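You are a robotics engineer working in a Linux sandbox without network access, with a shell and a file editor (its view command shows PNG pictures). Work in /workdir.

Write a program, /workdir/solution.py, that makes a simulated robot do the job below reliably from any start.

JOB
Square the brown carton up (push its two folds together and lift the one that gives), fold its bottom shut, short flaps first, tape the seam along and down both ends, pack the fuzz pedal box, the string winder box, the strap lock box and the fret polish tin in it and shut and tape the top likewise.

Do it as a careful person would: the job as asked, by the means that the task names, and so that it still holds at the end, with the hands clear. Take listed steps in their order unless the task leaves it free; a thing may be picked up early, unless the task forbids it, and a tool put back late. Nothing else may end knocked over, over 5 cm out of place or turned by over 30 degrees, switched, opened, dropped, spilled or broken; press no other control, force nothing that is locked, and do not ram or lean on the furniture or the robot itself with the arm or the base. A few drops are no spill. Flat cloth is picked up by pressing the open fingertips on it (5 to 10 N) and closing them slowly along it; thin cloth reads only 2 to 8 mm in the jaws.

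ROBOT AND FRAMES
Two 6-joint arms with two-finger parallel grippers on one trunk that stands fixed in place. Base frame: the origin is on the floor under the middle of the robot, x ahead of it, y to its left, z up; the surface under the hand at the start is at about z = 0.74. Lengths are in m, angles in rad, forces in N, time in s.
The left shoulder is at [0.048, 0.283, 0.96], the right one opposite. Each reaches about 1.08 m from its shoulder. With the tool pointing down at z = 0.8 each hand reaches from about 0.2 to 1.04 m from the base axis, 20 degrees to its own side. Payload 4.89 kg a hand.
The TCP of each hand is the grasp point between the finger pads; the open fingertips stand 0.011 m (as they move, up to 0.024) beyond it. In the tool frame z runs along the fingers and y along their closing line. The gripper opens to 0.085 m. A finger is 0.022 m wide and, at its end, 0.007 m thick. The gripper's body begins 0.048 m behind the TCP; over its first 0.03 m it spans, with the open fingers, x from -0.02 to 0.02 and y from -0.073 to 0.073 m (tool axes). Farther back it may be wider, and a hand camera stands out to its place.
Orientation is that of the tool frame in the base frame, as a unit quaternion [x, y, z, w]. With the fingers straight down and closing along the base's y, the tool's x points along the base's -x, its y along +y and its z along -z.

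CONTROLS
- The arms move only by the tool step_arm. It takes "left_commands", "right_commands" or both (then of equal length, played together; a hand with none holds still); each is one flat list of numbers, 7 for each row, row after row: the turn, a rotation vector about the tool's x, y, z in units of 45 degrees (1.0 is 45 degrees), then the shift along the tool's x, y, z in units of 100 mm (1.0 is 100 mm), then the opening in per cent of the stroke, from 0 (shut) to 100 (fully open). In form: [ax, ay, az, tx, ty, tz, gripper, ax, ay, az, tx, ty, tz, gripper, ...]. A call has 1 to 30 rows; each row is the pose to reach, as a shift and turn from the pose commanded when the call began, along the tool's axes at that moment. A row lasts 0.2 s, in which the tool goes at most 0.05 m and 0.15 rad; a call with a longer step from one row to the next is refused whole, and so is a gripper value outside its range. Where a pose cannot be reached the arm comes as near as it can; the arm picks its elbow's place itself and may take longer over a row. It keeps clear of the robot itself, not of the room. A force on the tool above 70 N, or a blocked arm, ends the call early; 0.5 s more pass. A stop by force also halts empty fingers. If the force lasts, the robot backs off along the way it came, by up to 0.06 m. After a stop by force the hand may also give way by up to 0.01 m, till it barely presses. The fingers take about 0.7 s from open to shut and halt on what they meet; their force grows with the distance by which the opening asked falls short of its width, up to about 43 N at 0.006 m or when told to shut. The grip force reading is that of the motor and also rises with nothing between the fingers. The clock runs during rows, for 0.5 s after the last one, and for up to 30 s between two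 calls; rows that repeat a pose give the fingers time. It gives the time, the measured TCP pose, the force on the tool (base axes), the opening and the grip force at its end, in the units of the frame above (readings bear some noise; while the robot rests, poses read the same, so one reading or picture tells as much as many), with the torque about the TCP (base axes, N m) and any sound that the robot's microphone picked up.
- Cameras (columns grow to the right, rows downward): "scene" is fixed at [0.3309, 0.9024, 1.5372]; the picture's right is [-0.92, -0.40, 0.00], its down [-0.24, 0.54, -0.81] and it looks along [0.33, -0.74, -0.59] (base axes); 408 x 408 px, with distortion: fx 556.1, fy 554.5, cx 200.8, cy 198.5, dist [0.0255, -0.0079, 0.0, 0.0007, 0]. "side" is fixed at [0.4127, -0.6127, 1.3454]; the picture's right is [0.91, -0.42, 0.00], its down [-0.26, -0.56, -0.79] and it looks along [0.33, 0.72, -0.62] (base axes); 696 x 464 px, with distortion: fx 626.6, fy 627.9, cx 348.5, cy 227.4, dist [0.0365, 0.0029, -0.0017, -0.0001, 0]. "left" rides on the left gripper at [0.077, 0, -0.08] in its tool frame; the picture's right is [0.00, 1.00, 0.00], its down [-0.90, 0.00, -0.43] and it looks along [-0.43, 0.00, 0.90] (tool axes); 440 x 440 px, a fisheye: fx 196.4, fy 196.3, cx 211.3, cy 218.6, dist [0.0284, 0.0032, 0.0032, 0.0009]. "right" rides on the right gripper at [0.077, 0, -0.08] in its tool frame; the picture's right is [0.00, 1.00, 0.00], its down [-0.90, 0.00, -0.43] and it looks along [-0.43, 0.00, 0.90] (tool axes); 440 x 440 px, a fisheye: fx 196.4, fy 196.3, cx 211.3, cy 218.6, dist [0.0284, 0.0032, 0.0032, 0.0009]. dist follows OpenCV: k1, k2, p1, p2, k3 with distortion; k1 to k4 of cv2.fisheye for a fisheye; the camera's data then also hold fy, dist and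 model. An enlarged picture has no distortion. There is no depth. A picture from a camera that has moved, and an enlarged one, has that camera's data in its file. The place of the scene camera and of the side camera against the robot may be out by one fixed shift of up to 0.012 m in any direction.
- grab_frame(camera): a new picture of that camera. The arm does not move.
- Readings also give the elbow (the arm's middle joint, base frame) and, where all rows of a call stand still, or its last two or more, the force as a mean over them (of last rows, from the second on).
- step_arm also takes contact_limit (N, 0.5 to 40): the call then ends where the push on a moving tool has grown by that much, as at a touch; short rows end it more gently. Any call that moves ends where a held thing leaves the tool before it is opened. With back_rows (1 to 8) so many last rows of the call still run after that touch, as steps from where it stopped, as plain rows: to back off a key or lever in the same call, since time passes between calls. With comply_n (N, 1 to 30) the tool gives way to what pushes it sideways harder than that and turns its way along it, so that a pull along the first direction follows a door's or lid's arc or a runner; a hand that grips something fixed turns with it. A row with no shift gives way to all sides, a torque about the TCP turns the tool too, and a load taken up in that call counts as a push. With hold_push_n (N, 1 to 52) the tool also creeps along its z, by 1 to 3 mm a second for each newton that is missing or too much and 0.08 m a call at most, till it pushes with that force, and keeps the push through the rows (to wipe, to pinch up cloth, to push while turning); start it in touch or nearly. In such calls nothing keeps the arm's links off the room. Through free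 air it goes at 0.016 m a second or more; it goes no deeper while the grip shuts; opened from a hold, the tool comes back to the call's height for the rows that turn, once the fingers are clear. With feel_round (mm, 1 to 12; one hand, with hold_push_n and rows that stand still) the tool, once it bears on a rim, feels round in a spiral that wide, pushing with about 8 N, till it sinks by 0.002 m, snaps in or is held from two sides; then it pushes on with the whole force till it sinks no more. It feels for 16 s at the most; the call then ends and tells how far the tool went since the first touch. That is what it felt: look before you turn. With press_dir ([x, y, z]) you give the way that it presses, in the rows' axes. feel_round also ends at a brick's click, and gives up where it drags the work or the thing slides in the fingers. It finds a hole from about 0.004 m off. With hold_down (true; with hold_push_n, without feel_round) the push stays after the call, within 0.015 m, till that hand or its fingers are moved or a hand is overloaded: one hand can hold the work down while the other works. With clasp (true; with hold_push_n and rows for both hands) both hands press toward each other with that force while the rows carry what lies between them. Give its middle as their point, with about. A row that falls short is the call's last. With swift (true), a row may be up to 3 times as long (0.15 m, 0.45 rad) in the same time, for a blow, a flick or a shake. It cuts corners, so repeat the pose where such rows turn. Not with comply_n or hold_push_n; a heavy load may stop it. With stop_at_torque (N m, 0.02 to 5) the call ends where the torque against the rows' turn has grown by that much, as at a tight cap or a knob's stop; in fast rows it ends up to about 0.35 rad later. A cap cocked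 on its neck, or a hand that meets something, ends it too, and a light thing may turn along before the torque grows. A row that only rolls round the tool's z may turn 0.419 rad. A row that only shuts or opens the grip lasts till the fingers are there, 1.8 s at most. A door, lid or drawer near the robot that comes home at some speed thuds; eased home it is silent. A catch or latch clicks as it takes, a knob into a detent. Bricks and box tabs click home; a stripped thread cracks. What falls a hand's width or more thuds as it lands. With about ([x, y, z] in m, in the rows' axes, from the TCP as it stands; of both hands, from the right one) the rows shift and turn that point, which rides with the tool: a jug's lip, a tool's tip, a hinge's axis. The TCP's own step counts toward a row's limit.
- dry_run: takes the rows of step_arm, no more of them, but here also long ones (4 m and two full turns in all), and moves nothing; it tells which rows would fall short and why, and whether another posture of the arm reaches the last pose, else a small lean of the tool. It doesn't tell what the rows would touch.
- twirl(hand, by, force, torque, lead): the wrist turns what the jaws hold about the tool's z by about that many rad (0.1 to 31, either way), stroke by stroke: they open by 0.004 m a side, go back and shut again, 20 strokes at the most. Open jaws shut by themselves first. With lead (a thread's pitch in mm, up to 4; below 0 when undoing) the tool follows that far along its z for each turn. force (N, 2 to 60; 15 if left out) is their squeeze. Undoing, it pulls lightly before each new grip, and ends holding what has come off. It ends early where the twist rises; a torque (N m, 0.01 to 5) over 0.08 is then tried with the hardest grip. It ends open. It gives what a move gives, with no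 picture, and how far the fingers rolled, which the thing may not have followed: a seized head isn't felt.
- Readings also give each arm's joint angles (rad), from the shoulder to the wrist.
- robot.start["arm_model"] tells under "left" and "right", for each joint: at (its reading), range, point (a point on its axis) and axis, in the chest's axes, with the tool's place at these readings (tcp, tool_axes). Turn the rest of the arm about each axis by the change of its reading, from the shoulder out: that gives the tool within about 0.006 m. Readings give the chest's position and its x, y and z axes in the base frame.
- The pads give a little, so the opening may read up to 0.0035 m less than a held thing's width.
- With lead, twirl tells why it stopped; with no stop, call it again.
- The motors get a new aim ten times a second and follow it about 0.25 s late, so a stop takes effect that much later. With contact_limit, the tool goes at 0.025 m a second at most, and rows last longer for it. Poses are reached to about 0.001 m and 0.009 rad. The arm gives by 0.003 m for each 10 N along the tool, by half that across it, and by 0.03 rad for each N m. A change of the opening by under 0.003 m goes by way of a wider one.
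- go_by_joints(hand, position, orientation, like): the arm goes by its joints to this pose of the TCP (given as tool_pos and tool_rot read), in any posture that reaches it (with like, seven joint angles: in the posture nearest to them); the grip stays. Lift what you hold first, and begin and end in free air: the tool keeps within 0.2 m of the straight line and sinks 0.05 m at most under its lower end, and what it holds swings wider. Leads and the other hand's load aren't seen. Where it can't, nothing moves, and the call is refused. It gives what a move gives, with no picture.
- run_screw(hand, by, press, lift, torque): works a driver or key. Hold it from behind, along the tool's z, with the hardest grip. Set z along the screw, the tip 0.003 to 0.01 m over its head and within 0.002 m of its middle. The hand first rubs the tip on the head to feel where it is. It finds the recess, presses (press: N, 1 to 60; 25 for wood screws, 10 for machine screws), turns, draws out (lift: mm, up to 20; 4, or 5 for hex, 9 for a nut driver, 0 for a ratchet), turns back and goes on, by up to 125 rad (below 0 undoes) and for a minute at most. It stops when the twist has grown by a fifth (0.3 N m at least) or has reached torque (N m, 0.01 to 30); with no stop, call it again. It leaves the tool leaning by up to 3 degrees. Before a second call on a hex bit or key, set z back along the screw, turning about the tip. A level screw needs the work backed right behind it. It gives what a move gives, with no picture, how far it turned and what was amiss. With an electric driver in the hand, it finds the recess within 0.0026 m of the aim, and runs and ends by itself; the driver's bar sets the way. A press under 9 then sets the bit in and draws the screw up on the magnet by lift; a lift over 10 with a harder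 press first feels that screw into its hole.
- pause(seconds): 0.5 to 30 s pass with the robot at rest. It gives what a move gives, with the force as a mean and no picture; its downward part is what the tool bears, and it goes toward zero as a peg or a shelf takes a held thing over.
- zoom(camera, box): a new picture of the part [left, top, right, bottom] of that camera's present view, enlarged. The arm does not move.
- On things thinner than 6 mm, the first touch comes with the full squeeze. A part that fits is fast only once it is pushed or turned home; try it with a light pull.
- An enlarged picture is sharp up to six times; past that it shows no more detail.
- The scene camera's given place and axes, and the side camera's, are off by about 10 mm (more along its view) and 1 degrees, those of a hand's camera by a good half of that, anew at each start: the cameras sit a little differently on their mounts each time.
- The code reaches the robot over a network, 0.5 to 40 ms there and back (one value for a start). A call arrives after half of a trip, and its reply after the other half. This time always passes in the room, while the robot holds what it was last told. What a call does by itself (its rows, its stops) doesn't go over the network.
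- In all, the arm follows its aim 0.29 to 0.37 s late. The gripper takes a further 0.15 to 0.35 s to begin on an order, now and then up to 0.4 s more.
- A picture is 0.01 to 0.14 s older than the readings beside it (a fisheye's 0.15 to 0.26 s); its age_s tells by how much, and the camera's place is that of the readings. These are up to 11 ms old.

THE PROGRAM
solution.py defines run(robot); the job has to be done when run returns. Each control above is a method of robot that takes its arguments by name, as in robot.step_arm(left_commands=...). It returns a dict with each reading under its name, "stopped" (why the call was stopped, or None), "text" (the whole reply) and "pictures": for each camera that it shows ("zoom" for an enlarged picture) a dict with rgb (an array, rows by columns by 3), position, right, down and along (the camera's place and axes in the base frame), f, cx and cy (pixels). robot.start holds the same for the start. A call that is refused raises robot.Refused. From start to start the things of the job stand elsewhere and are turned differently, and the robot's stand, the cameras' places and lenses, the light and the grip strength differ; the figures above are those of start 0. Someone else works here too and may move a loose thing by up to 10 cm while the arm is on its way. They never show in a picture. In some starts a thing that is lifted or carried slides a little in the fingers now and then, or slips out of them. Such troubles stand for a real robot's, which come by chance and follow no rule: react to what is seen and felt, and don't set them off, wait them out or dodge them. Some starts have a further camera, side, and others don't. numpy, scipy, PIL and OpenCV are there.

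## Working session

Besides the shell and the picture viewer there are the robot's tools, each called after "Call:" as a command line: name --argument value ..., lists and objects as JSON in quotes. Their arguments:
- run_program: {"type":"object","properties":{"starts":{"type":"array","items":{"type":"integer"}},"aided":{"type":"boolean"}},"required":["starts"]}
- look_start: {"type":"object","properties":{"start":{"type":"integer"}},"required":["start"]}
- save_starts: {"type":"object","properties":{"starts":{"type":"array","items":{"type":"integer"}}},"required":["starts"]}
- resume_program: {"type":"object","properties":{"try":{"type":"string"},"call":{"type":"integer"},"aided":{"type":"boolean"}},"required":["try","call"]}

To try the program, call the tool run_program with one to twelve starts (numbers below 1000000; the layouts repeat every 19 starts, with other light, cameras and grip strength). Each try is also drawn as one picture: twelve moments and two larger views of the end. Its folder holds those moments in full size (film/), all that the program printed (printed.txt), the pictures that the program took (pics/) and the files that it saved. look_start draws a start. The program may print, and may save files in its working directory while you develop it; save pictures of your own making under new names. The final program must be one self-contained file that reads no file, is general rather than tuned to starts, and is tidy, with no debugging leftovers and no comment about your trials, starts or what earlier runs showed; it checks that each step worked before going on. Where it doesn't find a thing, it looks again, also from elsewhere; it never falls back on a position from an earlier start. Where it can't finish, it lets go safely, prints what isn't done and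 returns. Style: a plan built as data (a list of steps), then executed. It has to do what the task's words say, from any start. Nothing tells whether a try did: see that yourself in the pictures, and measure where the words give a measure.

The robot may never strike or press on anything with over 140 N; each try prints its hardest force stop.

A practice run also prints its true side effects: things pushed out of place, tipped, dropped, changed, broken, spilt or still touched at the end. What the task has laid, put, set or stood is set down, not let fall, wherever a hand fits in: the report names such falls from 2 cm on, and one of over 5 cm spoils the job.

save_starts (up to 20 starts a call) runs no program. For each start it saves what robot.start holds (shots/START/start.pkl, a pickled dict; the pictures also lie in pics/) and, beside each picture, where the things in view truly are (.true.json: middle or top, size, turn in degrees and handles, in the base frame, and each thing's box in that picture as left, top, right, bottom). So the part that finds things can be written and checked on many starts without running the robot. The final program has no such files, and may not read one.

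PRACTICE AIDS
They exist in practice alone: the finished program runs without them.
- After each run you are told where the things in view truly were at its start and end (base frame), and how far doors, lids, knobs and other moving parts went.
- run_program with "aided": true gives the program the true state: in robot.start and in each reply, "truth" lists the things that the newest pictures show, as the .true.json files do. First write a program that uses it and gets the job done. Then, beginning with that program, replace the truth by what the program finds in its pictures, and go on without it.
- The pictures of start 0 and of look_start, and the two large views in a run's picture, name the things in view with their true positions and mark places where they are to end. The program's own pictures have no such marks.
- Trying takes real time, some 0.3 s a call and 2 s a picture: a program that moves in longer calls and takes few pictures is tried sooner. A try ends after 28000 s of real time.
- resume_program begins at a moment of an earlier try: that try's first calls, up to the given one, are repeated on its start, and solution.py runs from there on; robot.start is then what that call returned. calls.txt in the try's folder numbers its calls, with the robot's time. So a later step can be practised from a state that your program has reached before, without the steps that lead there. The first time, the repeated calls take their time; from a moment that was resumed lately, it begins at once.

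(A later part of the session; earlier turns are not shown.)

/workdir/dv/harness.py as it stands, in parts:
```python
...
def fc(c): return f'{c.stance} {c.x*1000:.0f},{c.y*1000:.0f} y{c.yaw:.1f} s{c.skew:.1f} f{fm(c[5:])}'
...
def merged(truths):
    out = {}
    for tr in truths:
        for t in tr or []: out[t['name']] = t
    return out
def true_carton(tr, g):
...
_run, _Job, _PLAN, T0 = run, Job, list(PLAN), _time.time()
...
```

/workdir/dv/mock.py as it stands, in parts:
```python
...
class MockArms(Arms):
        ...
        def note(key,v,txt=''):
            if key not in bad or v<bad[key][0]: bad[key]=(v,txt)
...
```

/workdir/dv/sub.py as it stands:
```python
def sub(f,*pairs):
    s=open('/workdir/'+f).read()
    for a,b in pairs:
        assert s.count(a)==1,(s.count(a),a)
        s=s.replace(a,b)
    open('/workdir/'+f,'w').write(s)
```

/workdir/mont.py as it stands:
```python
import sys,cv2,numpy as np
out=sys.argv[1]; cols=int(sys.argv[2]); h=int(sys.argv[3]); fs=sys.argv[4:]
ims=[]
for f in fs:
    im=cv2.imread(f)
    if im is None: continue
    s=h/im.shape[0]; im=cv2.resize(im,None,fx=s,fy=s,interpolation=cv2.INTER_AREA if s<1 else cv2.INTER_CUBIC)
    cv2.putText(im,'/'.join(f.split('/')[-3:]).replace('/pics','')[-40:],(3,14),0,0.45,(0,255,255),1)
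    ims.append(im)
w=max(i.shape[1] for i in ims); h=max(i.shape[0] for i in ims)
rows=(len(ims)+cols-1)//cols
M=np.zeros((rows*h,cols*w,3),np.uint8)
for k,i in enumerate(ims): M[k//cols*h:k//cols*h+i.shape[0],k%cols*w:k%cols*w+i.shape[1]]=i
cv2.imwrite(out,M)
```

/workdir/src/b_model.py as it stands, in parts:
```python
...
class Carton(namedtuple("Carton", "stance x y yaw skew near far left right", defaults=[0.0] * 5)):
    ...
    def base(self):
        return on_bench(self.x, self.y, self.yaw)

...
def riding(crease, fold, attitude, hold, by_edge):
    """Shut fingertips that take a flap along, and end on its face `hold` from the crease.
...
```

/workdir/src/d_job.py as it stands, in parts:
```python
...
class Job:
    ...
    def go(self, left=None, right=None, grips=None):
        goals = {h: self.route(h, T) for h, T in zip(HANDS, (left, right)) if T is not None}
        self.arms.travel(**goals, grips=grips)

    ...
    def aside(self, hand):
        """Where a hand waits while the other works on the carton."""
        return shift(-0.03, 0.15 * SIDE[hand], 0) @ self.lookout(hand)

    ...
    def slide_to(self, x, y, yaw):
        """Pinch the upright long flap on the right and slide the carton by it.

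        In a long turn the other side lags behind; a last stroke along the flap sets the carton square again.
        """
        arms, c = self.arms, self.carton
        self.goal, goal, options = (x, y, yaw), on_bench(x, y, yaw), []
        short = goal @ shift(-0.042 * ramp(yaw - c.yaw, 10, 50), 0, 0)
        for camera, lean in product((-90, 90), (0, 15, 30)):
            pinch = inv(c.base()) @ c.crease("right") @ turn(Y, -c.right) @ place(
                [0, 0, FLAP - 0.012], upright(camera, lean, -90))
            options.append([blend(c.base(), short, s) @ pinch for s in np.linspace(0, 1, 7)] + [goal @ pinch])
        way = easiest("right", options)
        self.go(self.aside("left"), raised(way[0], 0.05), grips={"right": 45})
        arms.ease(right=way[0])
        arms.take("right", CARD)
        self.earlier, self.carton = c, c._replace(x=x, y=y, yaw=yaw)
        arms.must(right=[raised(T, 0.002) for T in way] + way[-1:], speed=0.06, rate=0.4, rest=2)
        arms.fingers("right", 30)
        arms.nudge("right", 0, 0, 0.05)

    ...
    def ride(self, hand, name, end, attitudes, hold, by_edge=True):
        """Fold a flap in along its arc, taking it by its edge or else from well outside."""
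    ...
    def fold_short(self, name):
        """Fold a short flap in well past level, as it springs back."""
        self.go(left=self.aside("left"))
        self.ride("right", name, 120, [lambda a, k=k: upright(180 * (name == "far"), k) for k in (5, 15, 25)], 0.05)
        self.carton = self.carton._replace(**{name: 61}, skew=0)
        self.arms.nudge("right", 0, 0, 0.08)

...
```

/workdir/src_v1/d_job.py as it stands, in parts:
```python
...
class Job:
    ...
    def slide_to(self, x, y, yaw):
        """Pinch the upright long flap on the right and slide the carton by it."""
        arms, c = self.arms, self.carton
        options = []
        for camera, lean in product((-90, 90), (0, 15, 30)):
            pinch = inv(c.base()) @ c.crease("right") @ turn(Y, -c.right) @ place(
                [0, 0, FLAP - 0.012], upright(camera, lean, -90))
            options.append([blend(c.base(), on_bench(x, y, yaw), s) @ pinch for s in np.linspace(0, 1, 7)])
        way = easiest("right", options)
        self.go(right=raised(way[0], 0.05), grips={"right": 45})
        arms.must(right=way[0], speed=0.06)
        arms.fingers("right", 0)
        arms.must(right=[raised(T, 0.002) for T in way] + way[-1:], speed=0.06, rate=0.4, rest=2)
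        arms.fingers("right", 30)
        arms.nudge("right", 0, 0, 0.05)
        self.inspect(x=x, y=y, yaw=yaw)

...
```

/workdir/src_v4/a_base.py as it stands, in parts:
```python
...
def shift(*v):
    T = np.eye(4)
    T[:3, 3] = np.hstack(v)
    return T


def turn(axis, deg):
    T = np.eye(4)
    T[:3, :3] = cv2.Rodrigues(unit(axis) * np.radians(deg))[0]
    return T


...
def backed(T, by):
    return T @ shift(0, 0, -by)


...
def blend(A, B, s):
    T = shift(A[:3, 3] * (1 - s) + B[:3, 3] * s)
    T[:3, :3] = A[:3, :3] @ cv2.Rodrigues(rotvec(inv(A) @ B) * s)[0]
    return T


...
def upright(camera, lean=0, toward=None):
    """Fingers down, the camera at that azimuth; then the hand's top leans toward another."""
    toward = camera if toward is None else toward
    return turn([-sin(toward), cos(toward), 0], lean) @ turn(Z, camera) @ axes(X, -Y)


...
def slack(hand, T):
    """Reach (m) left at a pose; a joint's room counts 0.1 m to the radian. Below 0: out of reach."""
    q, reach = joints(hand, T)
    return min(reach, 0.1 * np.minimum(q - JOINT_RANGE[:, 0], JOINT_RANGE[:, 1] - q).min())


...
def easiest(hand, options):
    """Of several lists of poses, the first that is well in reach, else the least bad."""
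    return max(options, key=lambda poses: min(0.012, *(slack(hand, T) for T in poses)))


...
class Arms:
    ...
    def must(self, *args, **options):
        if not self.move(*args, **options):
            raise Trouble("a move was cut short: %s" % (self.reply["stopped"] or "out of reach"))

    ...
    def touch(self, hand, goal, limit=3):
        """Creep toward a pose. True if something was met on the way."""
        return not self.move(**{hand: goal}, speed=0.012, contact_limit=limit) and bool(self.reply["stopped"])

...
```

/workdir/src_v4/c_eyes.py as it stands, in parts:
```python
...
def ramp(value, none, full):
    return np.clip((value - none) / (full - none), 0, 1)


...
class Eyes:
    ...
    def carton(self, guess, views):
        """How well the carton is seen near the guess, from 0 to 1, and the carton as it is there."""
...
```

```bash
cd /workdir && cut -c1-200 runs/060_start191/log.txt
```

```text
== 6 turn the carton for taping its bottom (1 s)
[63] set_fo:268 l(757,198,1134) F(0.0,-0.2,0.0) g51 r(741,-115,1020) F(-0.1,-0.0,0.1) g38
[64] set_fo:268 r(740,-112,972) F(-0.6,-0.2,1.3) g38
[65] set_fo:268 r(740,-112,972) F(-0.2,0.1,0.1) g3
[66] set_fo:268 r(740,-112,973) F(0.3,-1.1,-0.5) g3
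      0 flaps 811,-116 y-90.5 s0.7 f(0,-0,0,-0) rms1.2 tilt91 low{'r': 0.2, 'n': 0.0, 'f': -0.0}
[67] set_fo:268 r(712,-113,974) F(1.2,1.1,0.1) g3
      1 flaps 784,-118 y-90.4 s2.0 f(0,-0,0,-1) rms1.3 tilt91 low{'r': 0.2, 'n': 0.0, 'f': -0.0}
[68] set_fo:268 r(714,-137,974) F(-0.1,0.5,-1.1) g3
      2 flaps 785,-129 y-77.8 s3.8 f(0,-0,0,-1) rms1.6 tilt91 low{'r': 0.2, 'n': 0.0, 'f': -0.0}
[69] set_fo:268 r(725,-162,974) F(-0.5,-0.9,-0.4) g3
      3 flaps 792,-140 y-65.0 s5.1 f(0,-0,0,-1) rms1.4 tilt91 low{'r': 0.2, 'n': 0.0, 'f': -0.0}
[70] set_fo:268 r(737,-185,972) F(0.6,-0.7,-0.7) g3
      4 flaps 799,-149 y-52.1 s5.9 f(0,-0,0,-0) rms0.5 tilt90 low{'r': 0.2, 'n': 0.0, 'f': -0.0}
[71] set_fo:268 r(756,-203,972) F(0.6,0.0,0.0) g3
      5 flaps 809,-154 y-39.0 s7.4 f(0,-0,0,-0) rms0.6 tilt90 low{'r': 0.2, 'n': 0.0, 'f': -0.0}
[72] set_fo:268 r(778,-217,973) F(-0.2,-0.3,-0.6) g3
      6 flaps 820,-159 y-26.2 s7.7 f(0,-0,0,-0) rms1.1 tilt91 low{'r': 0.2, 'n': 0.0, 'f': -0.0}
[73] set_fo:268 r(804,-226,974) F(1.1,0.2,-1.5) g3
      7 flaps 831,-161 y-13.0 s8.6 f(0,-0,0,-0) rms1.4 tilt91 low{'r': 0.2, 'n': 0.0, 'f': -0.0}
[74] set_fo:268 r(813,-182,974) F(0.0,-0.3,0.0) g3
      8 flaps 841,-117 y-13.0 s8.5 f(0,-0,0,-0) rms1.7 tilt91 low{'r': 0.2, 'n': 0.0, 'f': -0.0}
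[75] set_fo:268 r(814,-183,972) F(0.7,-0.2,-0.1) g3
[76] set_fo:268 r(814,-183,972) F(-0.0,-0.0,-0.1) g26
      open flaps 841,-117 y-12.9 s8.6 f(0,-0,0,0) rms0.5 tilt90 low{'r': 0.2, 'n': 0.0, 'f': -0.0}
[77] set_fo:268 r(814,-184,1023) F(-0.2,-0.4,0.8) g26
[78] inspec:68 l(808,47,1133) F(0.0,-0.1,0.3) g51 r(803,-274,1134) F(0.0,0.1,0.1) g26
   SEEN 0.81 flaps 840,-116 y-12.8 s8.4 f(1,0,1,1)  err(-1.2,+1.2) y+0.1 s-0.2 true f(0,-0,0,0) rms0.5 tilt90 
== 7 fold the far short flap of the bottom (59 s)
[81] fold_s:288 l(785,196,1136) F(-0.1,0.2,0.2) g51
[82] ride:281 r(923,-132,1017) F(-0.2,-0.1,0.1) g0
[83] ride:283 r(929,-134,1000) F(-1.2,-0.2,0.2) g0
    >> touch
[84] ride:284 r(866,-110,907) F(0.1,-1.0,0.4) g0
[85] ride:284 r(872,-113,897) F(0.6,-0.3,0.4) g0
[86] fold_s:291 r(873,-113,979) F(0.1,-1.0,-0.1) g0
[87] inspec:68 l(816,47,1133) F(0.2,0.0,0.1) g51 r(816,-278,1134) F(-0.4,-0.1,0.1) g0
   SEEN 0.69 flaps 838,-108 y-10.1 s10.0 f(-1,61,-0,1)  err(-1.2,+0.9) y+0.2 s-0.4 true f(-2,1,-1,0) rms0.4 tilt90 
      fold far 0
[90] fold_s:288 l(784,200,1135) F(-0.2,0.1,-0.0) g51
[91] ride:281 r(918,-118,1016) F(-0.1,0.2,0.0) g0
[92] ride:283 r(926,-122,999) F(-0.1,0.2,0.5) g0
    >> touch
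[93] ride:284 r(864,-99,906) F(0.7,-0.6,0.7) g0
[94] ride:284 r(871,-100,896) F(0.1,-0.1,0.2) g0
[95] fold_s:291 r(870,-100,975) F(0.5,-0.2,0.5) g0
[96] inspec:68 l(813,55,1134) F(0.1,-0.3,0.1) g51 r(812,-270,1133) F(-0.1,-0.2,0.1) g0
   SEEN 0.69 flaps 830,-94 y-7.2 s12.4 f(-1,61,-1,1)  err(-1.5,+1.1) y+0.2 s-0.1 true f(-2,1,-2,0) rms0.3 tilt90 
      fold far 0
[99] fold_s:288 l(777,216,1134) F(-0.2,0.4,-0.1) g51
[100] ride:281 r(910,-101,1011) F(-0.1,0.0,0.2) g0
[101] ride:283 r(920,-103,1000) F(0.9,0.3,-0.9) g0
    >> touch
[102] ride:284 r(857,-81,908) F(-0.2,-1.1,-0.3) g0
[103] ride:284 r(863,-83,898) F(-0.2,0.2,0.1) g0
[104] fold_s:291 r(865,-83,976) F(0.7,-0.1,-0.3) g0
[105] inspec:68 l(808,65,1133) F(0.0,-0.2,0.1) g51 r(806,-257,1134) F(-0.1,-0.1,-0.0) g0
   SEEN 0.66 flaps 820,-74 y0.9 s13.7 f(-1,61,-1,1)  err(-1.5,+0.8) y+0.4 s+0.5 true f(-2,1,-2,0) rms0.4 tilt90 
      fold far 0
!! Stopped at 'fold the far short flap of the bottom': it did not work in three goes.
!! Not done: fold the far short flap of the bottom; fold the near short flap of the bottom; fold the long flaps of the bottom.
[108] let_go:91 l(797,83,1170) F(-0.3,-0.2,-0.6) g51 r(795,-273,1168) F(0.0,0.3,0.4) g0
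[109] let_go:93 l(794,88,1135) F(0.0,0.1,-0.0) g51 r(796,-234,1133) F(-0.0,-0.2,-0.2) g0
== end (187 s)
```

```bash
cd /workdir && for f in runs/05[1258]*/log.txt; do awk -v n=$(basename $(dirname $f)) '/^== /{s=$2} /ride:/{ if (s==7 && c++<2) printf "%s %s ", (c==1?n:""), $3} END{if(c)print ""}' $f; done
cat > /tmp/x1.py <<'EOF'

def _tr(job, tag):
    tr = merged([job.arms.reply.get('truth')]); c = true_carton(tr, job.carton)
    note(tag, c and fc(c), true_carton.note[:14] if c else '')
def _ride(self, hand, name, end, attitudes, hold, by_edge=True):
    crease, first = self.carton.crease(name), min(getattr(self.carton, name), 2) if by_edge else -20
    ways = [[riding(crease, a, attitude(a), hold, by_edge) for a in np.linspace(first, end, 17)] for attitude in attitudes]
    note([round(min(slack(hand, T) for T in w), 3) for w in ways])
    above, *way = easiest(hand, [[backed(way[0], 0.02)] + way for way in ways])
    self.go(**{hand: above}, grips={hand: 0})
    if by_edge:
        self.arms.touch(hand, backed(way[0], -0.006))
    _tr(self, 'touch')
    for k, T in enumerate(way):
        self.arms.must(**{hand: T}, speed=0.04, rest=2); _tr(self, k)
_Job.ride = _ride
_PLAN[7] = (_PLAN[7][0], _PLAN[7][1], lambda job, n: True, 'far')
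EOF
X=/tmp/x1.py ./mk 7 058_start191 7
```

```text
051_start1 r(924,-128,1019)  r(928,-130,1002) 
051_start10 r(777,-255,1019)  r(779,-256,1003) 
051_start12 r(819,-291,1019)  r(821,-291,1003) 
051_start13 r(932,-244,1018)  r(935,-246,1002) 
051_start16 r(822,-248,1018)  r(824,-251,1003) 
051_start17 r(869,-340,1018)  r(871,-341,1003) 
051_start2 r(832,-288,1017)  r(834,-289,1003) 
051_start8 r(813,-278,1019)  r(814,-280,1003) 
052_start21 r(825,-294,1019)  r(827,-296,1003) 
052_start22 r(831,-136,1017)  r(833,-138,1003) 
052_start23 r(777,-154,1018)  r(780,-154,1003) 
052_start24 r(835,-134,1020)  r(835,-134,1003) 
052_start26 r(783,-81,1018)  r(785,-81,1003) 
052_start28 r(843,-192,1019)  r(844,-193,1003) 
052_start31 r(834,-307,1018)  r(835,-308,1003) 
052_start34 r(781,-252,1018)  r(784,-254,1003) 
052_start37 r(874,-165,1018)  r(874,-165,1003) 
055_start22 r(831,-135,1018)  r(832,-137,1003) 
055_start26 r(790,-82,1020)  r(790,-83,1003) 
055_start30 r(840,-178,1019)  r(841,-178,1003) 
055_start42 r(775,-170,1019)  r(777,-171,1003) 
055_start44 r(886,-188,1019)  r(887,-187,1003) 
055_start46 r(822,-285,1019)  r(823,-287,1003) 
055_start48 r(786,-256,1018)  r(786,-255,1003) 
055_start51 r(919,-243,1018)  r(923,-245,1002) 
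055_start52 r(913,-162,1018)  r(920,-164,1002) 
058_start191 r(919,-130,1016)  r(928,-136,999) 
058_start202 r(822,-300,1018)  r(824,-301,1002) 
resume 058_start191 call 71
```

Call:
resume_program --try "058_start191" --call 71 --aided true

```text
start 191: the program ran to its end; ended at 279 s after 23 calls; force stops 0; side effects: none; picture: runs/061_start191/film.png
truly, at the start (base frame, m): brown carton middle [0.863, -0.08, 0.742], turned -90.0 degrees; fuzz pedal box middle [0.797, 0.112, 0.761], turned -80.0 degrees; brown carton inside top [0.818, -0.08, 0.813], turned -90.0 degrees; string winder box middle [0.946, 0.247, 0.755], turned -16.0 degrees; strap lock box middle [0.838, 0.244, 0.753], turned -99.0 degrees; fret polish tin middle [0.924, 0.17, 0.755], turned -105.0 degrees; bridge saddle middle [0.64, 0.305, 0.749], turned -90.0 degrees; bass knob middle [0.696, 0.305, 0.749], turned -90.0 degrees; bridge saddle middle [0.64, 0.36, 0.749], turned -90.0 degrees; bridge thumb nut middle [0.696, 0.36, 0.75], turned -90.0 degrees; bridge saddle middle [0.64, 0.415, 0.749], turned -90.0 degrees; bridge thumb nut middle [0.696, 0.415, 0.75], turned -90.0 degrees; bass knob middle [0.752, 0.36, 0.749], turned -90.0 degrees; bass knob middle [0.752, 0.415, 0.749], turned -90.0 degrees; bridge saddle middle [0.64, 0.47, 0.749], turned -90.0 degrees; bridge thumb nut middle [0.696, 0.47, 0.75], turned -90.0 degrees
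truly, at the end (base frame, m): brown carton middle [0.808, -0.174, 0.861], turned -9.0 degrees; fuzz pedal box middle [0.797, 0.112, 0.761], turned -80.0 degrees; brown carton inside top [0.819, -0.103, 0.906], turned -9.0 degrees; string winder box middle [0.946, 0.247, 0.755], turned -16.0 degrees; strap lock box middle [0.838, 0.244, 0.753], turned -99.0 degrees; fret polish tin middle [0.924, 0.17, 0.755], turned -105.0 degrees; brown carton back bottom flap middle [0.86, -0.039, 0.948], turned to -1.4 degrees (shut 90.0, open 0.0); brown carton front bottom flap middle [0.808, -0.174, 0.948], turned to 0.1 degrees (shut 90.0, open 0.0); brown carton left bottom flap middle [0.733, -0.091, 0.944], turned to -1.5 degrees (shut 90.0, open 0.0); brown carton right bottom flap middle [0.934, -0.123, 0.944], turned to 0.7 degrees (shut 90.0, open 0.0); brown carton back wall middle [0.86, -0.04, 0.861], turned to 102.7 degrees (shut 90.0, open 0.0); brown carton left wall middle [0.734, -0.091, 0.861], turned to 77.3 degrees (shut 90.0, open 0.0); brown carton right wall middle [0.935, -0.123, 0.861], turned to 77.3 degrees (shut 90.0, open 0.0); brown carton back top flap middle [0.86, -0.041, 0.775], turned to 1.5 degrees (shut 90.0, open 0.0); brown carton front top flap middle [0.808, -0.174, 0.775], turned to 0.5 degrees (shut 90.0, open 0.0); brown carton left top flap middle [0.734, -0.091, 0.779], turned to 0.0 degrees (shut 90.0, open 0.0)
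truly, parts that move: brown carton right bottom flap turns from 90 (shut) to 0 (open) degrees: -0 at the start, -0.1 to 0.7 on the way, 0.7 at the end; brown carton left bottom flap turns from 90 (shut) to 0 (open) degrees: 0 at the start, -1.7 to 0 on the way, -1.5 at the end; brown carton front bottom flap turns from 90 (shut) to 0 (open) degrees: 0.1 at the start, 0 to 0.1 on the way, 0.1 at the end; brown carton back bottom flap turns from 90 (shut) to 0 (open) degrees: 0 at the start, -1.4 to 0 on the way, -1.4 at the end; brown carton right wall turns from 90 (shut) to 0 (open) degrees: 90.7 at the start, 77.3 to 90.7 on the way, 77.3 at the end; brown carton left wall turns from 90 (shut) to 0 (open) degrees: 90.7 at the start, 77.3 to 90.7 on the way, 77.3 at the end; brown carton back wall turns from 90 (shut) to 0 (open) degrees: 89.3 at the start, 89.3 to 102.7 on the way, 102.7 at the end; brown carton right top flap turns from 90 (shut) to 0 (open) degrees: -0 at the start, -0 to -0 on the way, -0 at the end
The carton is packed, shut and taped.
```

```bash
cd /workdir && cut -c1-200 runs/061_start191/log.txt
```

```text
== 7 fold the far short flap of the bottom (42 s)
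[72] fold_s:288 l(787,192,1136) F(0.0,0.1,-0.1) g51
      [np.float64(-0.024), np.float64(0.014), np.float64(0.05)]
[73] fold_s:289 r(919,-130,1015) F(0.1,0.1,-0.0) g0
[74] fold_s:289 r(929,-136,999) F(-0.9,0.5,1.3) g0
    >> touch
      touch flaps 842,-120 y-12.9 s9.6 f(0,-0,0,0) rms0.9 tilt90 
[75] fold_s:289 r(928,-136,999) F(-0.2,0.4,5.1) g0
      0 flaps 842,-120 y-12.9 s9.4 f(0,-0,0,0) rms0.7 tilt90 
[76] fold_s:289 r(921,-133,996) F(-0.0,-0.1,1.5) g0
      1 flaps 841,-120 y-12.9 s9.8 f(0,1,0,0) rms0.5 tilt90 
[77] fold_s:289 r(913,-131,994) F(-0.4,0.1,-0.2) g0
      2 flaps 841,-120 y-12.9 s9.8 f(0,1,0,0) rms0.5 tilt90 
[78] fold_s:289 r(906,-126,992) F(-0.5,-0.4,-0.2) g0
      3 flaps 841,-120 y-12.9 s9.8 f(0,1,0,0) rms0.5 tilt90 
[79] fold_s:289 r(898,-124,987) F(-0.2,-0.1,0.0) g0
      4 flaps 841,-120 y-12.9 s9.8 f(0,1,0,0) rms0.5 tilt90 
[80] fold_s:289 r(893,-122,983) F(0.0,0.3,-0.1) g0
      5 flaps 841,-120 y-12.9 s9.8 f(0,1,0,0) rms0.5 tilt90 
[81] fold_s:289 r(887,-120,976) F(0.3,-0.1,-0.0) g0
      6 flaps 841,-120 y-12.9 s9.8 f(0,1,0,0) rms0.5 tilt90 
[82] fold_s:289 r(882,-116,970) F(-0.1,-0.0,0.1) g0
      7 flaps 841,-120 y-12.9 s9.8 f(0,1,0,0) rms0.5 tilt90 
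[83] fold_s:289 r(877,-115,964) F(0.1,-0.0,-0.1) g0
      8 flaps 841,-120 y-12.9 s9.8 f(0,1,0,0) rms0.5 tilt90 
[84] fold_s:289 r(873,-112,957) F(-0.1,0.3,0.1) g0
      9 flaps 841,-120 y-12.9 s9.8 f(0,1,0,0) rms0.5 tilt90 
[85] fold_s:289 r(870,-112,948) F(-0.1,-0.1,-0.4) g0
      10 flaps 841,-120 y-12.9 s9.8 f(0,1,0,0) rms0.5 tilt90 
[86] fold_s:289 r(866,-111,940) F(-0.1,0.0,0.8) g0
      11 flaps 842,-118 y-13.1 s9.4 f(0,1,-0,0) rms1.5 tilt91 
[87] fold_s:289 r(865,-110,931) F(0.2,-0.4,1.9) g0
      12 flaps 842,-110 y-8.8 s12.4 f(-2,1,-1,0) rms3.1 tilt91 
[88] fold_s:289 r(865,-110,921) F(0.2,-0.4,0.5) g0
      13 flaps 838,-108 y-8.3 s12.7 f(-2,1,-1,0) rms6.8 tilt91 
[89] fold_s:289 r(865,-110,912) F(0.6,0.2,0.2) g0
      14 flaps 834,-107 y-8.9 s12.5 f(-2,1,-1,0) rms3.4 tilt90 
[90] fold_s:289 r(867,-111,903) F(0.3,-0.1,0.2) g0
      15 flaps 835,-108 y-8.6 s12.6 f(-2,1,-1,0) rms2.0 tilt90 
[91] fold_s:289 r(873,-113,896) F(0.1,-0.1,0.1) g0
      16 flaps 834,-107 y-9.0 s12.5 f(-2,1,-1,0) rms0.5 tilt90 
[92] fold_s:291 r(872,-115,977) F(-0.8,0.1,-1.2) g0
!! The carton is packed, shut and taped.
[93] let_go:91 l(775,210,1171) F(-0.6,-0.7,0.3) g51 r(856,-107,1012) F(0.3,0.7,0.7) g0
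[94] let_go:93 l(815,45,1135) F(0.1,-0.2,0.1) g51 r(815,-280,1134) F(-0.4,-0.2,0.1) g0
== end (120 s)
```

```bash
cd /workdir && python3 - <<'EOF'
exec(open('/workdir/dv/sub.py').read())
sub('src/d_job.py',
('''        """Pinch the upright long flap on the right and slide the carton by it.

        In a long turn the other side lags behind; a last stroke along the flap sets the carton square again.
        """
''','''        """Pinch the upright long flap on the right and slide the carton by it."""
'''),
('''        short = goal @ shift(-0.042 * ramp(yaw - c.yaw, 10, 50), 0, 0)
''',''),
('''[blend(c.base(), short, s) @ pinch for s in np.linspace(0, 1, 7)] + [goal @ pinch])''','''[blend(c.base(), goal, s) @ pinch for s in np.linspace(0, 1, 7)])'''),
('''        """Fold a short flap in well past level, as it springs back."""
        self.go(left=self.aside("left"))
        self.ride("right", name, 120, [lambda a, k=k: upright(180 * (name == "far"), k) for k in (5, 15, 25)], 0.05)
''','''        """Fold a short flap in well past level, as it springs back; its sides set the carton square as they go in.

        The fingers slide off its edge if they lean much across it, so for more reach they begin by leaning along it.
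        """
        away = 180 * (name == "near")
        self.go(left=self.aside("left"))
        self.ride("right", name, 120, [lambda a, k=k, along=along: turn(Z, away) @ turn(X, along * ramp(a, 75, 35)) @ upright(180, k)
                                       for k, along in ((5, 0), (5, 12), (9, 17), (13, 22))], 0.05)
'''))
EOF
cat dv/mock.py | head -60
cat > /tmp/x1.py <<'EOF'

def _tr(job, tag):
    tr = merged([job.arms.reply.get('truth')]); c = true_carton(tr, job.carton)
    note(tag, c and fc(c), true_carton.note[:14] if c else '')
def _ride(self, hand, name, end, attitudes, hold, by_edge=True):
    crease, first = self.carton.crease(name), min(getattr(self.carton, name), 2) if by_edge else -20
    ways = [[riding(crease, a, attitude(a), hold, by_edge) for a in np.linspace(first, end, 17)] for attitude in attitudes]
    note([round(float(min(slack(hand, T) for T in [backed(w[0], 0.02)] + w)), 3) for w in ways])
    above, *way = easiest(hand, [[backed(way[0], 0.02)] + way for way in ways])
    self.go(**{hand: above}, grips={hand: 0})
    if by_edge:
        self.arms.touch(hand, backed(way[0], -0.006))
    _tr(self, 'touch')
    if name != 'far': return self.arms.must(**{hand: way}, speed=0.04, rest=2)
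    for k, T in enumerate(way):
        self.arms.must(**{hand: T}, speed=0.04); _tr(self, k)
_Job.ride = _ride
EOF
X=/tmp/x1.py ./mk 8 058_start191 6
```

```text
"""Runs the job on a robot that only follows its rows; reports reach and clearances.  mock.py LAYOUTS [deep(D/C) [steps]]"""
import sys, json, pickle
sys.path.insert(0,'/workdir')
import geo
for f in ('a_base','b_model','c_eyes','d_job'): exec(compile(open(f'/workdir/src/{f}.py').read(),f,'exec'))
DEBUG = False
np.set_printoptions(precision=3,suppress=True)
LAY=json.load(open('/workdir/layouts.json'))
class Fake:
    class Refused(Exception): pass
    def __init__(s,n):
        s.start=pickle.load(open(f'/workdir/shots/{n}/start.pkl','rb')); s.o=dict(s.start); s.rows=[]; s.calls=0; s.time=0; s.pics=0
        s.T={}; s.g=dict(left=100,right=100); s.width={}
        for h in HANDS:
            T=shift(s.o[h+'_tool_pos']); T[:3,:3]=Rotation.from_quat(s.o[h+'_tool_rot']).as_matrix(); s.T[h]=T
    def step_arm(s,**kw):
        s.calls+=1; T0=dict(s.T); R={h:np.reshape(kw[h+'_commands'],(-1,7)) for h in HANDS if h+'_commands' in kw}
        n=len(next(iter(R.values()))); s.time+=.2*n+.5; stop=None
        if 'contact_limit' in kw and s.job.mock_touch: n=max(1,int(n*.6)); stop='touch'
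        for i in range(n):
            for h,r in R.items():
                D=shift(r[i,3:6]/10); D[:3,:3]=cv2.Rodrigues(r[i,:3]*np.pi/4)[0]; T=T0[h]@D
                d,a=apart(s.T[h],T); assert d<=.0501 and a<=.1501,(d,a); s.T[h]=T; s.g[h]=r[i,6]; assert 0<=r[i,6]<=100
                if r[i,6]>0: s.width.pop(h,None)
            s.rows.append((dict(s.T),{h:max(s.g[h],s.width.get(h,0)/STROKE) for h in HANDS},s.job.carton,GUN_GRASP if s.job.holds_gun() else None,{n:i for n,i in s.job.items.items() if n not in s.job.packed},list(R),line()))
        o=dict(s.o,stopped=stop,text='heard: snap' if s.job.holds_gun() and 'hold_push_n' not in kw else 'heard: rip')
        for h in HANDS:
            o[h+'_tool_pos']=s.T[h][:3,3]; o[h+'_tool_rot']=Rotation.from_matrix(s.T[h][:3,:3]).as_quat(); o[h+'_ft_force']=[0,10*SIDE[h],-4.1*(h=='right')]; o[h+'_finger_gap']=max(s.g[h]*.00085,s.width.get(h,0))
        s.o=o; return o
def line():
    f=sys._getframe(); out=[]
    while f:
        if f.f_code.co_filename=='d_job' and f.f_code.co_name not in('go','look_at','bring_over'): out.append(f.f_lineno)
        f=f.f_back
    return out[0]
class MockEyes(Eyes):
    def picture(s,hand,points,margin):
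        r=s.arms.robot; r.pics+=1
        class R:
            def zoom(_,camera,box):
                C=s.arms.pose(hand)@s.mount[hand]; f,c=s.lens[hand]; m=(np.array(box[:2])+box[2:])/2-c; a=np.linalg.norm(m)/f
                C=C@turn([-m[1],m[0],1e-9],np.degrees(a)); F=220*2**.5/np.tan(2**.5*(box[2]-box[0])/2/f)
                return dict(pictures=dict(zoom=dict(rgb=np.zeros((440,440,3)),position=C[:3,3],right=C[:3,0],along=C[:3,2],f=F,cx=219.5,cy=219.5)))
        s.arms.robot=R(); v=Eyes0.picture(s,hand,points,margin); s.arms.robot=r; return v
    def balance(s,*a): pass
    def bench_edge(s,*a): return .6+s.lay['off'][0]
    def seen(s,what,solids,views):
        k=max(v.shows(solids) for v in views)
        if k<1: print('   only partly in view',what,k)
    def flat_carton(s,V,*a): c=Carton('side',*s.lay['C'],88); s.seen('flat',c.solids(),V); return c
    def gun(s,V,*a):
        dx,dy=s.lay['off']; G=on_bench(*s.lay.get('G',[.717+dx,-.398+dy,8]))@shift(0,0,GUN_HALF); s.seen('gun',gun_solids(G),V); return G
    def handle_end(s): return 0
    def item(s,i,V,near,within,*a,packed=False):
        T=on_bench(*s.lay[i.name]) if not packed else s.job.carton.base()@shift(i.x,np.sign(i.tilt)*.04,0); s.seen(i.name,item_solids(i,T),V); return i._replace(pose=T)
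    def carton(s,g,V):
        for v in V: s.seen('carton',g.solids(),[v])
        return 1,g
    def calibrate(s,g,V):
        for v in V: s.seen('cal',g.solids(),[v])
resume 058_start191 call 62
```

Call:
resume_program --try "058_start191" --call 62 --aided true

```text
start 191: the program ran to its end; ended at 301 s after 44 calls; force stops 0; side effects: none; picture: runs/062_start191/film.png
truly, at the start (base frame, m): brown carton middle [0.863, -0.08, 0.742], turned -90.0 degrees; fuzz pedal box middle [0.797, 0.112, 0.761], turned -80.0 degrees; brown carton inside top [0.818, -0.08, 0.813], turned -90.0 degrees; string winder box middle [0.946, 0.247, 0.755], turned -16.0 degrees; strap lock box middle [0.838, 0.244, 0.753], turned -99.0 degrees; fret polish tin middle [0.924, 0.17, 0.755], turned -105.0 degrees; bridge saddle middle [0.64, 0.305, 0.749], turned -90.0 degrees; bass knob middle [0.696, 0.305, 0.749], turned -90.0 degrees; bridge saddle middle [0.64, 0.36, 0.749], turned -90.0 degrees; bridge thumb nut middle [0.696, 0.36, 0.75], turned -90.0 degrees; bridge saddle middle [0.64, 0.415, 0.749], turned -90.0 degrees; bridge thumb nut middle [0.696, 0.415, 0.75], turned -90.0 degrees; bass knob middle [0.752, 0.36, 0.749], turned -90.0 degrees; bass knob middle [0.752, 0.415, 0.749], turned -90.0 degrees; bridge saddle middle [0.64, 0.47, 0.749], turned -90.0 degrees; bridge thumb nut middle [0.696, 0.47, 0.75], turned -90.0 degrees
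truly, at the end (base frame, m): brown carton middle [0.825, -0.177, 0.861], turned -19.0 degrees; fuzz pedal box middle [0.797, 0.112, 0.761], turned -80.0 degrees; brown carton inside top [0.848, -0.109, 0.906], turned -19.0 degrees; string winder box middle [0.946, 0.247, 0.755], turned -16.0 degrees; strap lock box middle [0.838, 0.244, 0.753], turned -99.0 degrees; fret polish tin middle [0.924, 0.17, 0.755], turned -105.0 degrees; brown carton front bottom flap middle [0.825, -0.177, 0.948], turned to 0.1 degrees (shut 90.0, open 0.0); brown carton back bottom flap middle [0.877, -0.042, 0.948], turned to -1.4 degrees (shut 90.0, open 0.0); brown carton left bottom flap middle [0.783, -0.088, 0.926], turned to 60.8 degrees (shut 90.0, open 0.0); brown carton right bottom flap middle [0.918, -0.131, 0.926], turned to 59.6 degrees (shut 90.0, open 0.0); brown carton back wall middle [0.877, -0.043, 0.861], turned to 92.7 degrees (shut 90.0, open 0.0); brown carton left wall middle [0.754, -0.077, 0.861], turned to 87.3 degrees (shut 90.0, open 0.0); brown carton right wall middle [0.947, -0.143, 0.861], turned to 87.3 degrees (shut 90.0, open 0.0); brown carton front top flap middle [0.825, -0.176, 0.775], turned to 0.8 degrees (shut 90.0, open 0.0); brown carton back top flap middle [0.877, -0.043, 0.775], turned to 0.8 degrees (shut 90.0, open 0.0); brown carton left top flap middle [0.754, -0.077, 0.779], turned to 0.0 degrees (shut 90.0, open 0.0)
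truly, parts that move: brown carton right bottom flap turns from 90 (shut) to 0 (open) degrees: -0 at the start, -0 to 113.9 on the way, 59.6 at the end; brown carton left bottom flap turns from 90 (shut) to 0 (open) degrees: 0 at the start, 0 to 114.3 on the way, 60.8 at the end; brown carton front bottom flap turns from 90 (shut) to 0 (open) degrees: 0.1 at the start, 0.1 to 0.3 on the way, 0.1 at the end; brown carton back bottom flap turns from 90 (shut) to 0 (open) degrees: 0 at the start, -3.2 to 0 on the way, -1.4 at the end; brown carton right wall turns from 90 (shut) to 0 (open) degrees: 90.7 at the start, 80 to 90.7 on the way, 87.3 at the end; brown carton left wall turns from 90 (shut) to 0 (open) degrees: 90.7 at the start, 80 to 90.7 on the way, 87.3 at the end; brown carton back wall turns from 90 (shut) to 0 (open) degrees: 89.3 at the start, 89.3 to 100 on the way, 92.7 at the end; brown carton right top flap turns from 90 (shut) to 0 (open) degrees: -0 at the start, -0 to -0 on the way, -0 at the end
The carton is packed, shut and taped.
```

```bash
cd /workdir && cut -c1-200 runs/062_start191/log.txt
```

```text
== 6 turn the carton for taping its bottom (0 s)
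[63] slide_:247 l(757,199,1133) F(-0.1,0.3,0.2) g51 r(740,-114,1020) F(0.2,0.0,-0.0) g38
[64] slide_:248 r(740,-113,972) F(0.4,-0.5,0.1) g38
[65] slide_:249 r(740,-113,972) F(-0.3,0.1,0.0) g4
[66] slide_:251 r(815,-185,972) F(0.2,-0.2,1.2) g4
[67] slide_:252 r(815,-185,971) F(0.1,-0.0,0.4) g26
[68] slide_:253 r(813,-183,1022) F(-1.0,0.2,0.1) g26
[69] inspec:68 l(805,47,1134) F(0.1,-0.2,0.1) g51 r(807,-278,1134) F(-0.0,-0.2,-0.2) g26
   SEEN 0.79 flaps 843,-118 y-12.9 s9.6 f(1,0,1,0)  err(-1.3,+1.6) y+0.3 s-0.2 true f(0,-0,0,0) rms0.4 tilt90 
== 7 fold the far short flap of the bottom (32 s)
[72] fold_s:288 l(789,192,1136) F(-0.1,0.3,0.0) g51
      [-0.031, 0.009, 0.042, 0.064]
[73] fold_s:289 r(928,-147,1017) F(-0.2,0.1,-0.1) g0
[74] fold_s:289 r(933,-146,1002) F(-0.4,0.8,2.0) g0
    >> touch
      touch flaps 844,-119 y-13.2 s9.6 f(0,-0,0,0) rms0.6 tilt90 
[75] fold_s:289 r(935,-147,1001) F(-0.6,-0.4,7.3) g0
      0 flaps 846,-120 y-13.0 s9.9 f(0,-0,0,0) rms1.5 tilt90 
[76] fold_s:289 r(928,-144,1001) F(0.1,-0.6,6.4) g0
      1 flaps 844,-119 y-13.1 s9.8 f(0,4,0,0) rms0.5 tilt90 
[77] fold_s:289 r(920,-140,1000) F(1.1,0.4,7.6) g0
      2 flaps 844,-119 y-13.2 s9.9 f(0,11,0,0) rms0.4 tilt90 
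[78] fold_s:289 r(913,-137,998) F(1.2,-1.5,6.7) g0
      3 flaps 844,-119 y-13.2 s10.0 f(0,18,-0,0) rms0.4 tilt90 
[79] fold_s:289 r(905,-134,995) F(0.2,0.3,10.6) g0
      4 flaps 844,-119 y-13.2 s9.9 f(0,25,-2,0) rms0.5 tilt90 
[80] fold_s:289 r(899,-131,991) F(-1.0,-0.1,11.1) g0
      5 flaps 844,-119 y-13.1 s9.7 f(0,32,-3,0) rms0.5 tilt90 
[81] fold_s:289 r(893,-127,984) F(-1.2,-0.1,7.8) g0
      6 flaps 849,-115 y-16.6 s6.1 f(0,43,-2,0) rms2.3 tilt90 
[82] fold_s:289 r(889,-124,975) F(-1.5,-0.9,6.7) g0
      7 flaps 852,-113 y-18.4 s4.2 f(0,54,-2,0) rms4.7 tilt90 
[83] fold_s:289 r(884,-120,969) F(-1.5,0.0,4.9) g0
      8 flaps 852,-112 y-18.4 s4.0 f(0,60,-2,0) rms3.6 tilt90 
[84] fold_s:289 r(880,-117,961) F(-1.6,-0.4,3.5) g0
      9 flaps 852,-111 y-18.7 s3.1 f(0,68,-2,0) rms2.5 tilt90 
[85] fold_s:289 r(876,-114,952) F(0.1,0.1,2.6) g0
      10 flaps 853,-111 y-18.6 s3.2 f(0,74,-2,0) rms0.3 tilt90 
[86] fold_s:289 r(874,-113,942) F(0.7,0.0,2.2) g0
      11 flaps 853,-110 y-18.8 s3.0 f(0,82,-2,0) rms0.4 tilt90 
[87] fold_s:289 r(872,-113,934) F(-0.1,-1.6,2.9) g0
      12 flaps 853,-110 y-18.8 s2.8 f(0,89,-2,0) rms0.4 tilt90 
[88] fold_s:289 r(873,-113,924) F(-1.1,0.9,1.7) g0
      13 flaps 853,-111 y-18.8 s2.9 f(0,97,-2,0) rms0.5 tilt90 
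[89] fold_s:289 r(876,-115,916) F(-1.1,0.7,2.3) g0
      14 flaps 855,-112 y-18.8 s2.8 f(0,103,-2,0) rms0.4 tilt90 
[90] fold_s:289 r(880,-116,909) F(-0.2,-0.4,1.8) g0
      15 flaps 857,-113 y-18.8 s2.8 f(0,109,-2,0) rms0.4 tilt90 
[91] fold_s:289 r(884,-117,904) F(-0.9,0.1,1.5) g0
      16 flaps 860,-113 y-18.8 s3.0 f(0,114,-2,0) rms0.4 tilt90 
[92] fold_s:292 r(884,-120,984) F(-0.1,0.1,0.1) g0
[93] inspec:68 l(819,42,1134) F(0.2,-0.3,0.2) g51 r(817,-279,1133) F(-0.1,-0.1,-0.0) g0
   SEEN 0.71 flaps 863,-114 y-18.5 s2.4 f(1,61,-1,1)  err(-1.4,+1.5) y+0.2 s-0.5 true f(0,60,-2,0) rms0.5 tilt90 
      fold far 60
== 8 fold the near short flap of the bottom (93 s)
[96] fold_s:288 l(808,200,1134) F(0.1,-0.1,0.1) g51
      [0.077, 0.077, 0.092, 0.106]
[97] fold_s:289 r(765,-80,1018) F(0.1,0.0,-0.3) g0
[98] fold_s:289 r(766,-82,1003) F(-0.4,-0.9,1.1) g0
    >> touch
      touch flaps 864,-116 y-18.7 s2.9 f(-0,60,-1,0) rms0.5 tilt90 
[99] fold_s:289 r(816,-102,910) F(1.0,0.4,3.0) g0
[100] fold_s:289 r(816,-102,910) F(0.8,-0.0,2.3) g0
[101] fold_s:292 r(815,-100,990) F(0.3,-0.4,0.7) g0
[102] inspec:68 l(838,47,1135) F(0.1,-0.2,0.2) g51 r(841,-278,1136) F(-0.1,0.1,0.2) g0
   SEEN 0.77 flaps 849,-109 y-18.5 s2.4 f(61,61,-0,1)  err(-1.3,+1.3) y+0.4 s-0.1 true f(61,60,-1,0) rms0.4 tilt90 
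      fold near 60
!! The carton is packed, shut and taped.
[105] let_go:91 l(828,64,1169) F(0.7,0.7,0.6) g51 r(829,-293,1169) F(0.0,0.1,0.1) g0
[106] let_go:93 l(826,53,1133) F(0.1,0.1,-0.0) g51 r(822,-268,1133) F(-0.1,-0.0,0.2) g0
== end (130 s)
```

```bash
cd /workdir && python3 mont.py v/a.png 3 440 runs/057_start202/film/10_351s.png runs/057_start202/film/11_404s.png runs/057_start202/pics/143_right.png runs/057_start202/pics/156_zoom.png runs/057_start202/pics/162_zoom.png runs/057_start202/pics/167_zoom.png; grep -h "slipped" runs/05*/printed.txt | sort | uniq -c; grep -B4 -A3 "held thing left" runs/051_start17/log.txt runs/052_start31/log.txt | grep -v "tape:4[45]" | cut -c1-220 | head -70
```

```text
      1 pack the strap lock box: what the left hand held slipped out
      1 take the tape gun for the bottom: what the right hand held slipped out
      2 tape the bottom: what the right hand held slipped out
      2 tape the top: what the right hand held slipped out
runs/051_start17/log.txt-[56] tip_ov:221 l(776,-177,889) F(-1.0,13.6,-0.4) g52 r(775,-428,891) F(-0.4,-14.0,-1.2) g52
runs/051_start17/log.txt-[57] tip_ov:221 l(780,-177,877) F(-0.1,15.0,-0.4) g52 r(779,-428,878) F(-0.3,-15.2,-0.7) g52
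runs/051_start17/log.txt-[58] tip_ov:223 l(780,-178,865) F(0.2,11.6,4.9) g52 r(779,-429,865) F(0.0,-14.5,1.6) g52
runs/051_start17/log.txt-[59] tip_ov:224 l(778,-172,862) F(0.4,0.5,-0.2) g51 r(779,-434,863) F(-0.2,0.1,-0.5) g51
runs/051_start17/log.txt:    >> stopped in row 3 (left hand): the held thing left the tool; the commanded pose is now the measured one
runs/051_start17/log.txt-[60] tip_ov:224 l(777,-160,870) F(0.2,-0.2,0.0) g51 r(780,-446,872) F(0.0,-0.8,0.5) g51
runs/051_start17/log.txt-[61] tip_ov:224 l(777,-137,902) F(0.3,-0.5,0.1) g51 r(779,-469,904) F(-0.7,-1.2,-0.2) g51
runs/051_start17/log.txt-[62] inspec:64 l(731,-142,1133) F(-0.1,0.2,0.0) g51 r(731,-464,1133) F(0.1,-0.0,0.1) g51
--
runs/051_start17/log.txt-    >> heard: rip, rip
runs/051_start17/log.txt-      roller (1.5,-1.5,14.6)
runs/051_start17/log.txt-      settle (0.0,0.0,2.6)
runs/051_start17/log.txt-[125] tape:388 l(714,-285,939) F(-0.9,-0.8,0.7) g68
runs/051_start17/log.txt:    >> stopped in row 4 (left hand): the held thing left the tool; the commanded pose is now the measured one
runs/051_start17/log.txt-[126] tape:388 l(712,-286,970) F(-0.4,0.2,-0.5) g58
runs/051_start17/log.txt-[127] tape:388 l(713,-286,970) F(-0.1,-0.2,0.1) g58
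runs/051_start17/log.txt-[128] tape:389 l(804,-242,947) F(0.1,-0.0,-0.1) g0
--
runs/051_start17/log.txt-[151] tip_ov:221 l(763,-207,874) F(-3.2,13.1,1.5) g50 r(758,-399,880) F(2.1,-12.4,-0.5) g50
runs/051_start17/log.txt-[152] tip_ov:221 l(759,-207,857) F(-2.4,13.2,0.9) g55 r(760,-398,863) F(2.4,-13.4,-0.1) g50
runs/051_start17/log.txt-[153] tip_ov:223 l(760,-207,847) F(0.6,13.8,6.2) g52 r(761,-399,850) F(0.6,-14.1,2.4) g50
runs/051_start17/log.txt-[154] tip_ov:224 l(756,-202,842) F(1.2,0.6,-0.1) g51 r(759,-404,847) F(0.2,-0.1,0.0) g53
runs/051_start17/log.txt:    >> stopped in row 3 (left hand): the held thing left the tool; the commanded pose is now the measured one
runs/051_start17/log.txt-[155] tip_ov:224 l(758,-188,854) F(-0.6,-0.2,0.1) g51 r(761,-416,857) F(-0.5,0.5,0.4) g51
runs/051_start17/log.txt-[156] tip_ov:224 l(758,-167,885) F(0.8,0.3,0.8) g51 r(760,-439,889) F(-0.6,0.2,0.2) g51
runs/051_start17/log.txt-[157] inspec:64 l(731,-141,1099) F(0.2,0.0,0.1) g51 r(732,-466,1098) F(0.2,-0.1,0.2) g51
--
runs/051_start17/log.txt-[344] tape:369 l(709,-290,872) F(2.4,-0.5,6.8) g58
runs/051_start17/log.txt-[345] tape:370 l(709,-290,865) F(1.4,0.2,20.4) g60
runs/051_start17/log.txt-[346] tape:372 r(858,-598,1036) F(0.9,0.2,0.6) g0
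runs/051_start17/log.txt-    >> heard: thud
runs/051_start17/log.txt:    >> stopped in row 11 (right hand): the held thing left the tool; the commanded pose is now the measured one
runs/051_start17/log.txt-!! tape the top: what the right hand held slipped out
runs/051_start17/log.txt-[347] let_go:87 l(687,-284,883) F(-1.1,0.1,2.6) g59 r(833,-606,1062) F(0.7,0.4,0.4) g0
runs/051_start17/log.txt:    >> stopped in row 4 (left hand): the held thing left the tool; the commanded pose is now the measured one
runs/051_start17/log.txt-[348] let_go:87 l(688,-283,899) F(-0.9,0.2,0.8) g59 r(831,-606,1065) F(1.0,0.0,0.6) g0
runs/051_start17/log.txt-[349] let_go:87 l(688,-283,899) F(-0.3,0.1,0.2) g56 r(831,-606,1065) F(0.3,0.2,0.3) g0
runs/051_start17/log.txt-[350] let_go:89 l(742,-151,1063) F(-0.2,0.0,0.1) g58 r(742,-472,1064) F(-0.3,0.2,-0.1) g0
--
runs/052_start31/log.txt-    >> heard: rip
runs/052_start31/log.txt-      roller (2.4,0.6,18.6)
runs/052_start31/log.txt-      settle (0.0,0.0,6.6)
runs/052_start31/log.txt-[123] tape:390 l(684,-245,940) F(-0.3,-0.3,-1.7) g58
runs/052_start31/log.txt:    >> stopped in row 4 (left hand): the held thing left the tool; the commanded pose is now the measured one
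runs/052_start31/log.txt-[124] tape:390 l(680,-245,971) F(0.2,0.4,-0.2) g58
runs/052_start31/log.txt-[125] tape:390 l(680,-245,970) F(-0.2,0.1,-0.2) g58
runs/052_start31/log.txt-[126] tape:391 l(773,-211,951) F(0.2,-0.2,0.1) g0
--
runs/052_start31/log.txt-    >> heard: rip, rip
runs/052_start31/log.txt-      roller (1.2,-0.3,13.9)
runs/052_start31/log.txt-      settle (0.0,0.0,1.9)
runs/052_start31/log.txt-[167] tape:390 l(685,-242,936) F(0.9,-0.2,0.3) g58
runs/052_start31/log.txt:    >> stopped in row 4 (left hand): the held thing left the tool; the commanded pose is now the measured one
runs/052_start31/log.txt-[168] tape:390 l(678,-243,971) F(-0.3,0.0,-0.2) g58
runs/052_start31/log.txt-[169] tape:390 l(678,-243,971) F(-0.1,0.2,0.2) g58
runs/052_start31/log.txt-[170] tape:391 l(771,-209,951) F(0.0,-0.1,-0.2) g0
--
runs/052_start31/log.txt-[205] tip_ov:222 l(713,-171,841) F(0.9,14.3,-0.2) g52 r(713,-362,843) F(-1.0,-12.9,-0.5) g52
runs/052_start31/log.txt-[206] tip_ov:222 l(716,-171,826) F(0.1,12.4,-0.6) g52 r(716,-362,830) F(-0.0,-12.6,0.3) g52
runs/052_start31/log.txt-[207] tip_ov:224 l(716,-170,815) F(0.7,13.1,4.6) g52 r(717,-362,818) F(1.1,-12.8,5.0) g52
runs/052_start31/log.txt-[208] tip_ov:225 l(715,-165,812) F(0.8,-0.3,0.0) g51 r(715,-369,815) F(1.3,0.0,-0.3) g51
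runs/052_start31/log.txt:    >> stopped in row 4 (right hand): the held thing left the tool; the commanded pose is now the measured one
runs/052_start31/log.txt-[209] tip_ov:225 l(713,-148,829) F(0.2,-0.1,-0.7) g51 r(716,-385,831) F(0.2,-0.6,0.6) g51
runs/052_start31/log.txt-[210] tip_ov:225 l(713,-131,853) F(0.1,-0.2,-0.6) g51 r(716,-402,856) F(-1.0,0.3,0.3) g51
runs/052_start31/log.txt-[211] inspec:65 l(685,-105,1064) F(0.1,0.1,0.1) g51 r(687,-428,1064) F(-0.1,0.2,0.1) g51
--
runs/052_start31/log.txt-[412] tape:369 l(693,-244,940) F(-0.2,0.1,0.0) g58
runs/052_start31/log.txt-[413] tape:370 l(693,-246,871) F(0.6,0.8,8.9) g59
runs/052_start31/log.txt-[414] tape:371 l(693,-245,865) F(0.5,0.0,20.4) g60
runs/052_start31/log.txt-[415] tape:373 r(762,-599,947) F(-0.8,0.5,0.1) g0
```

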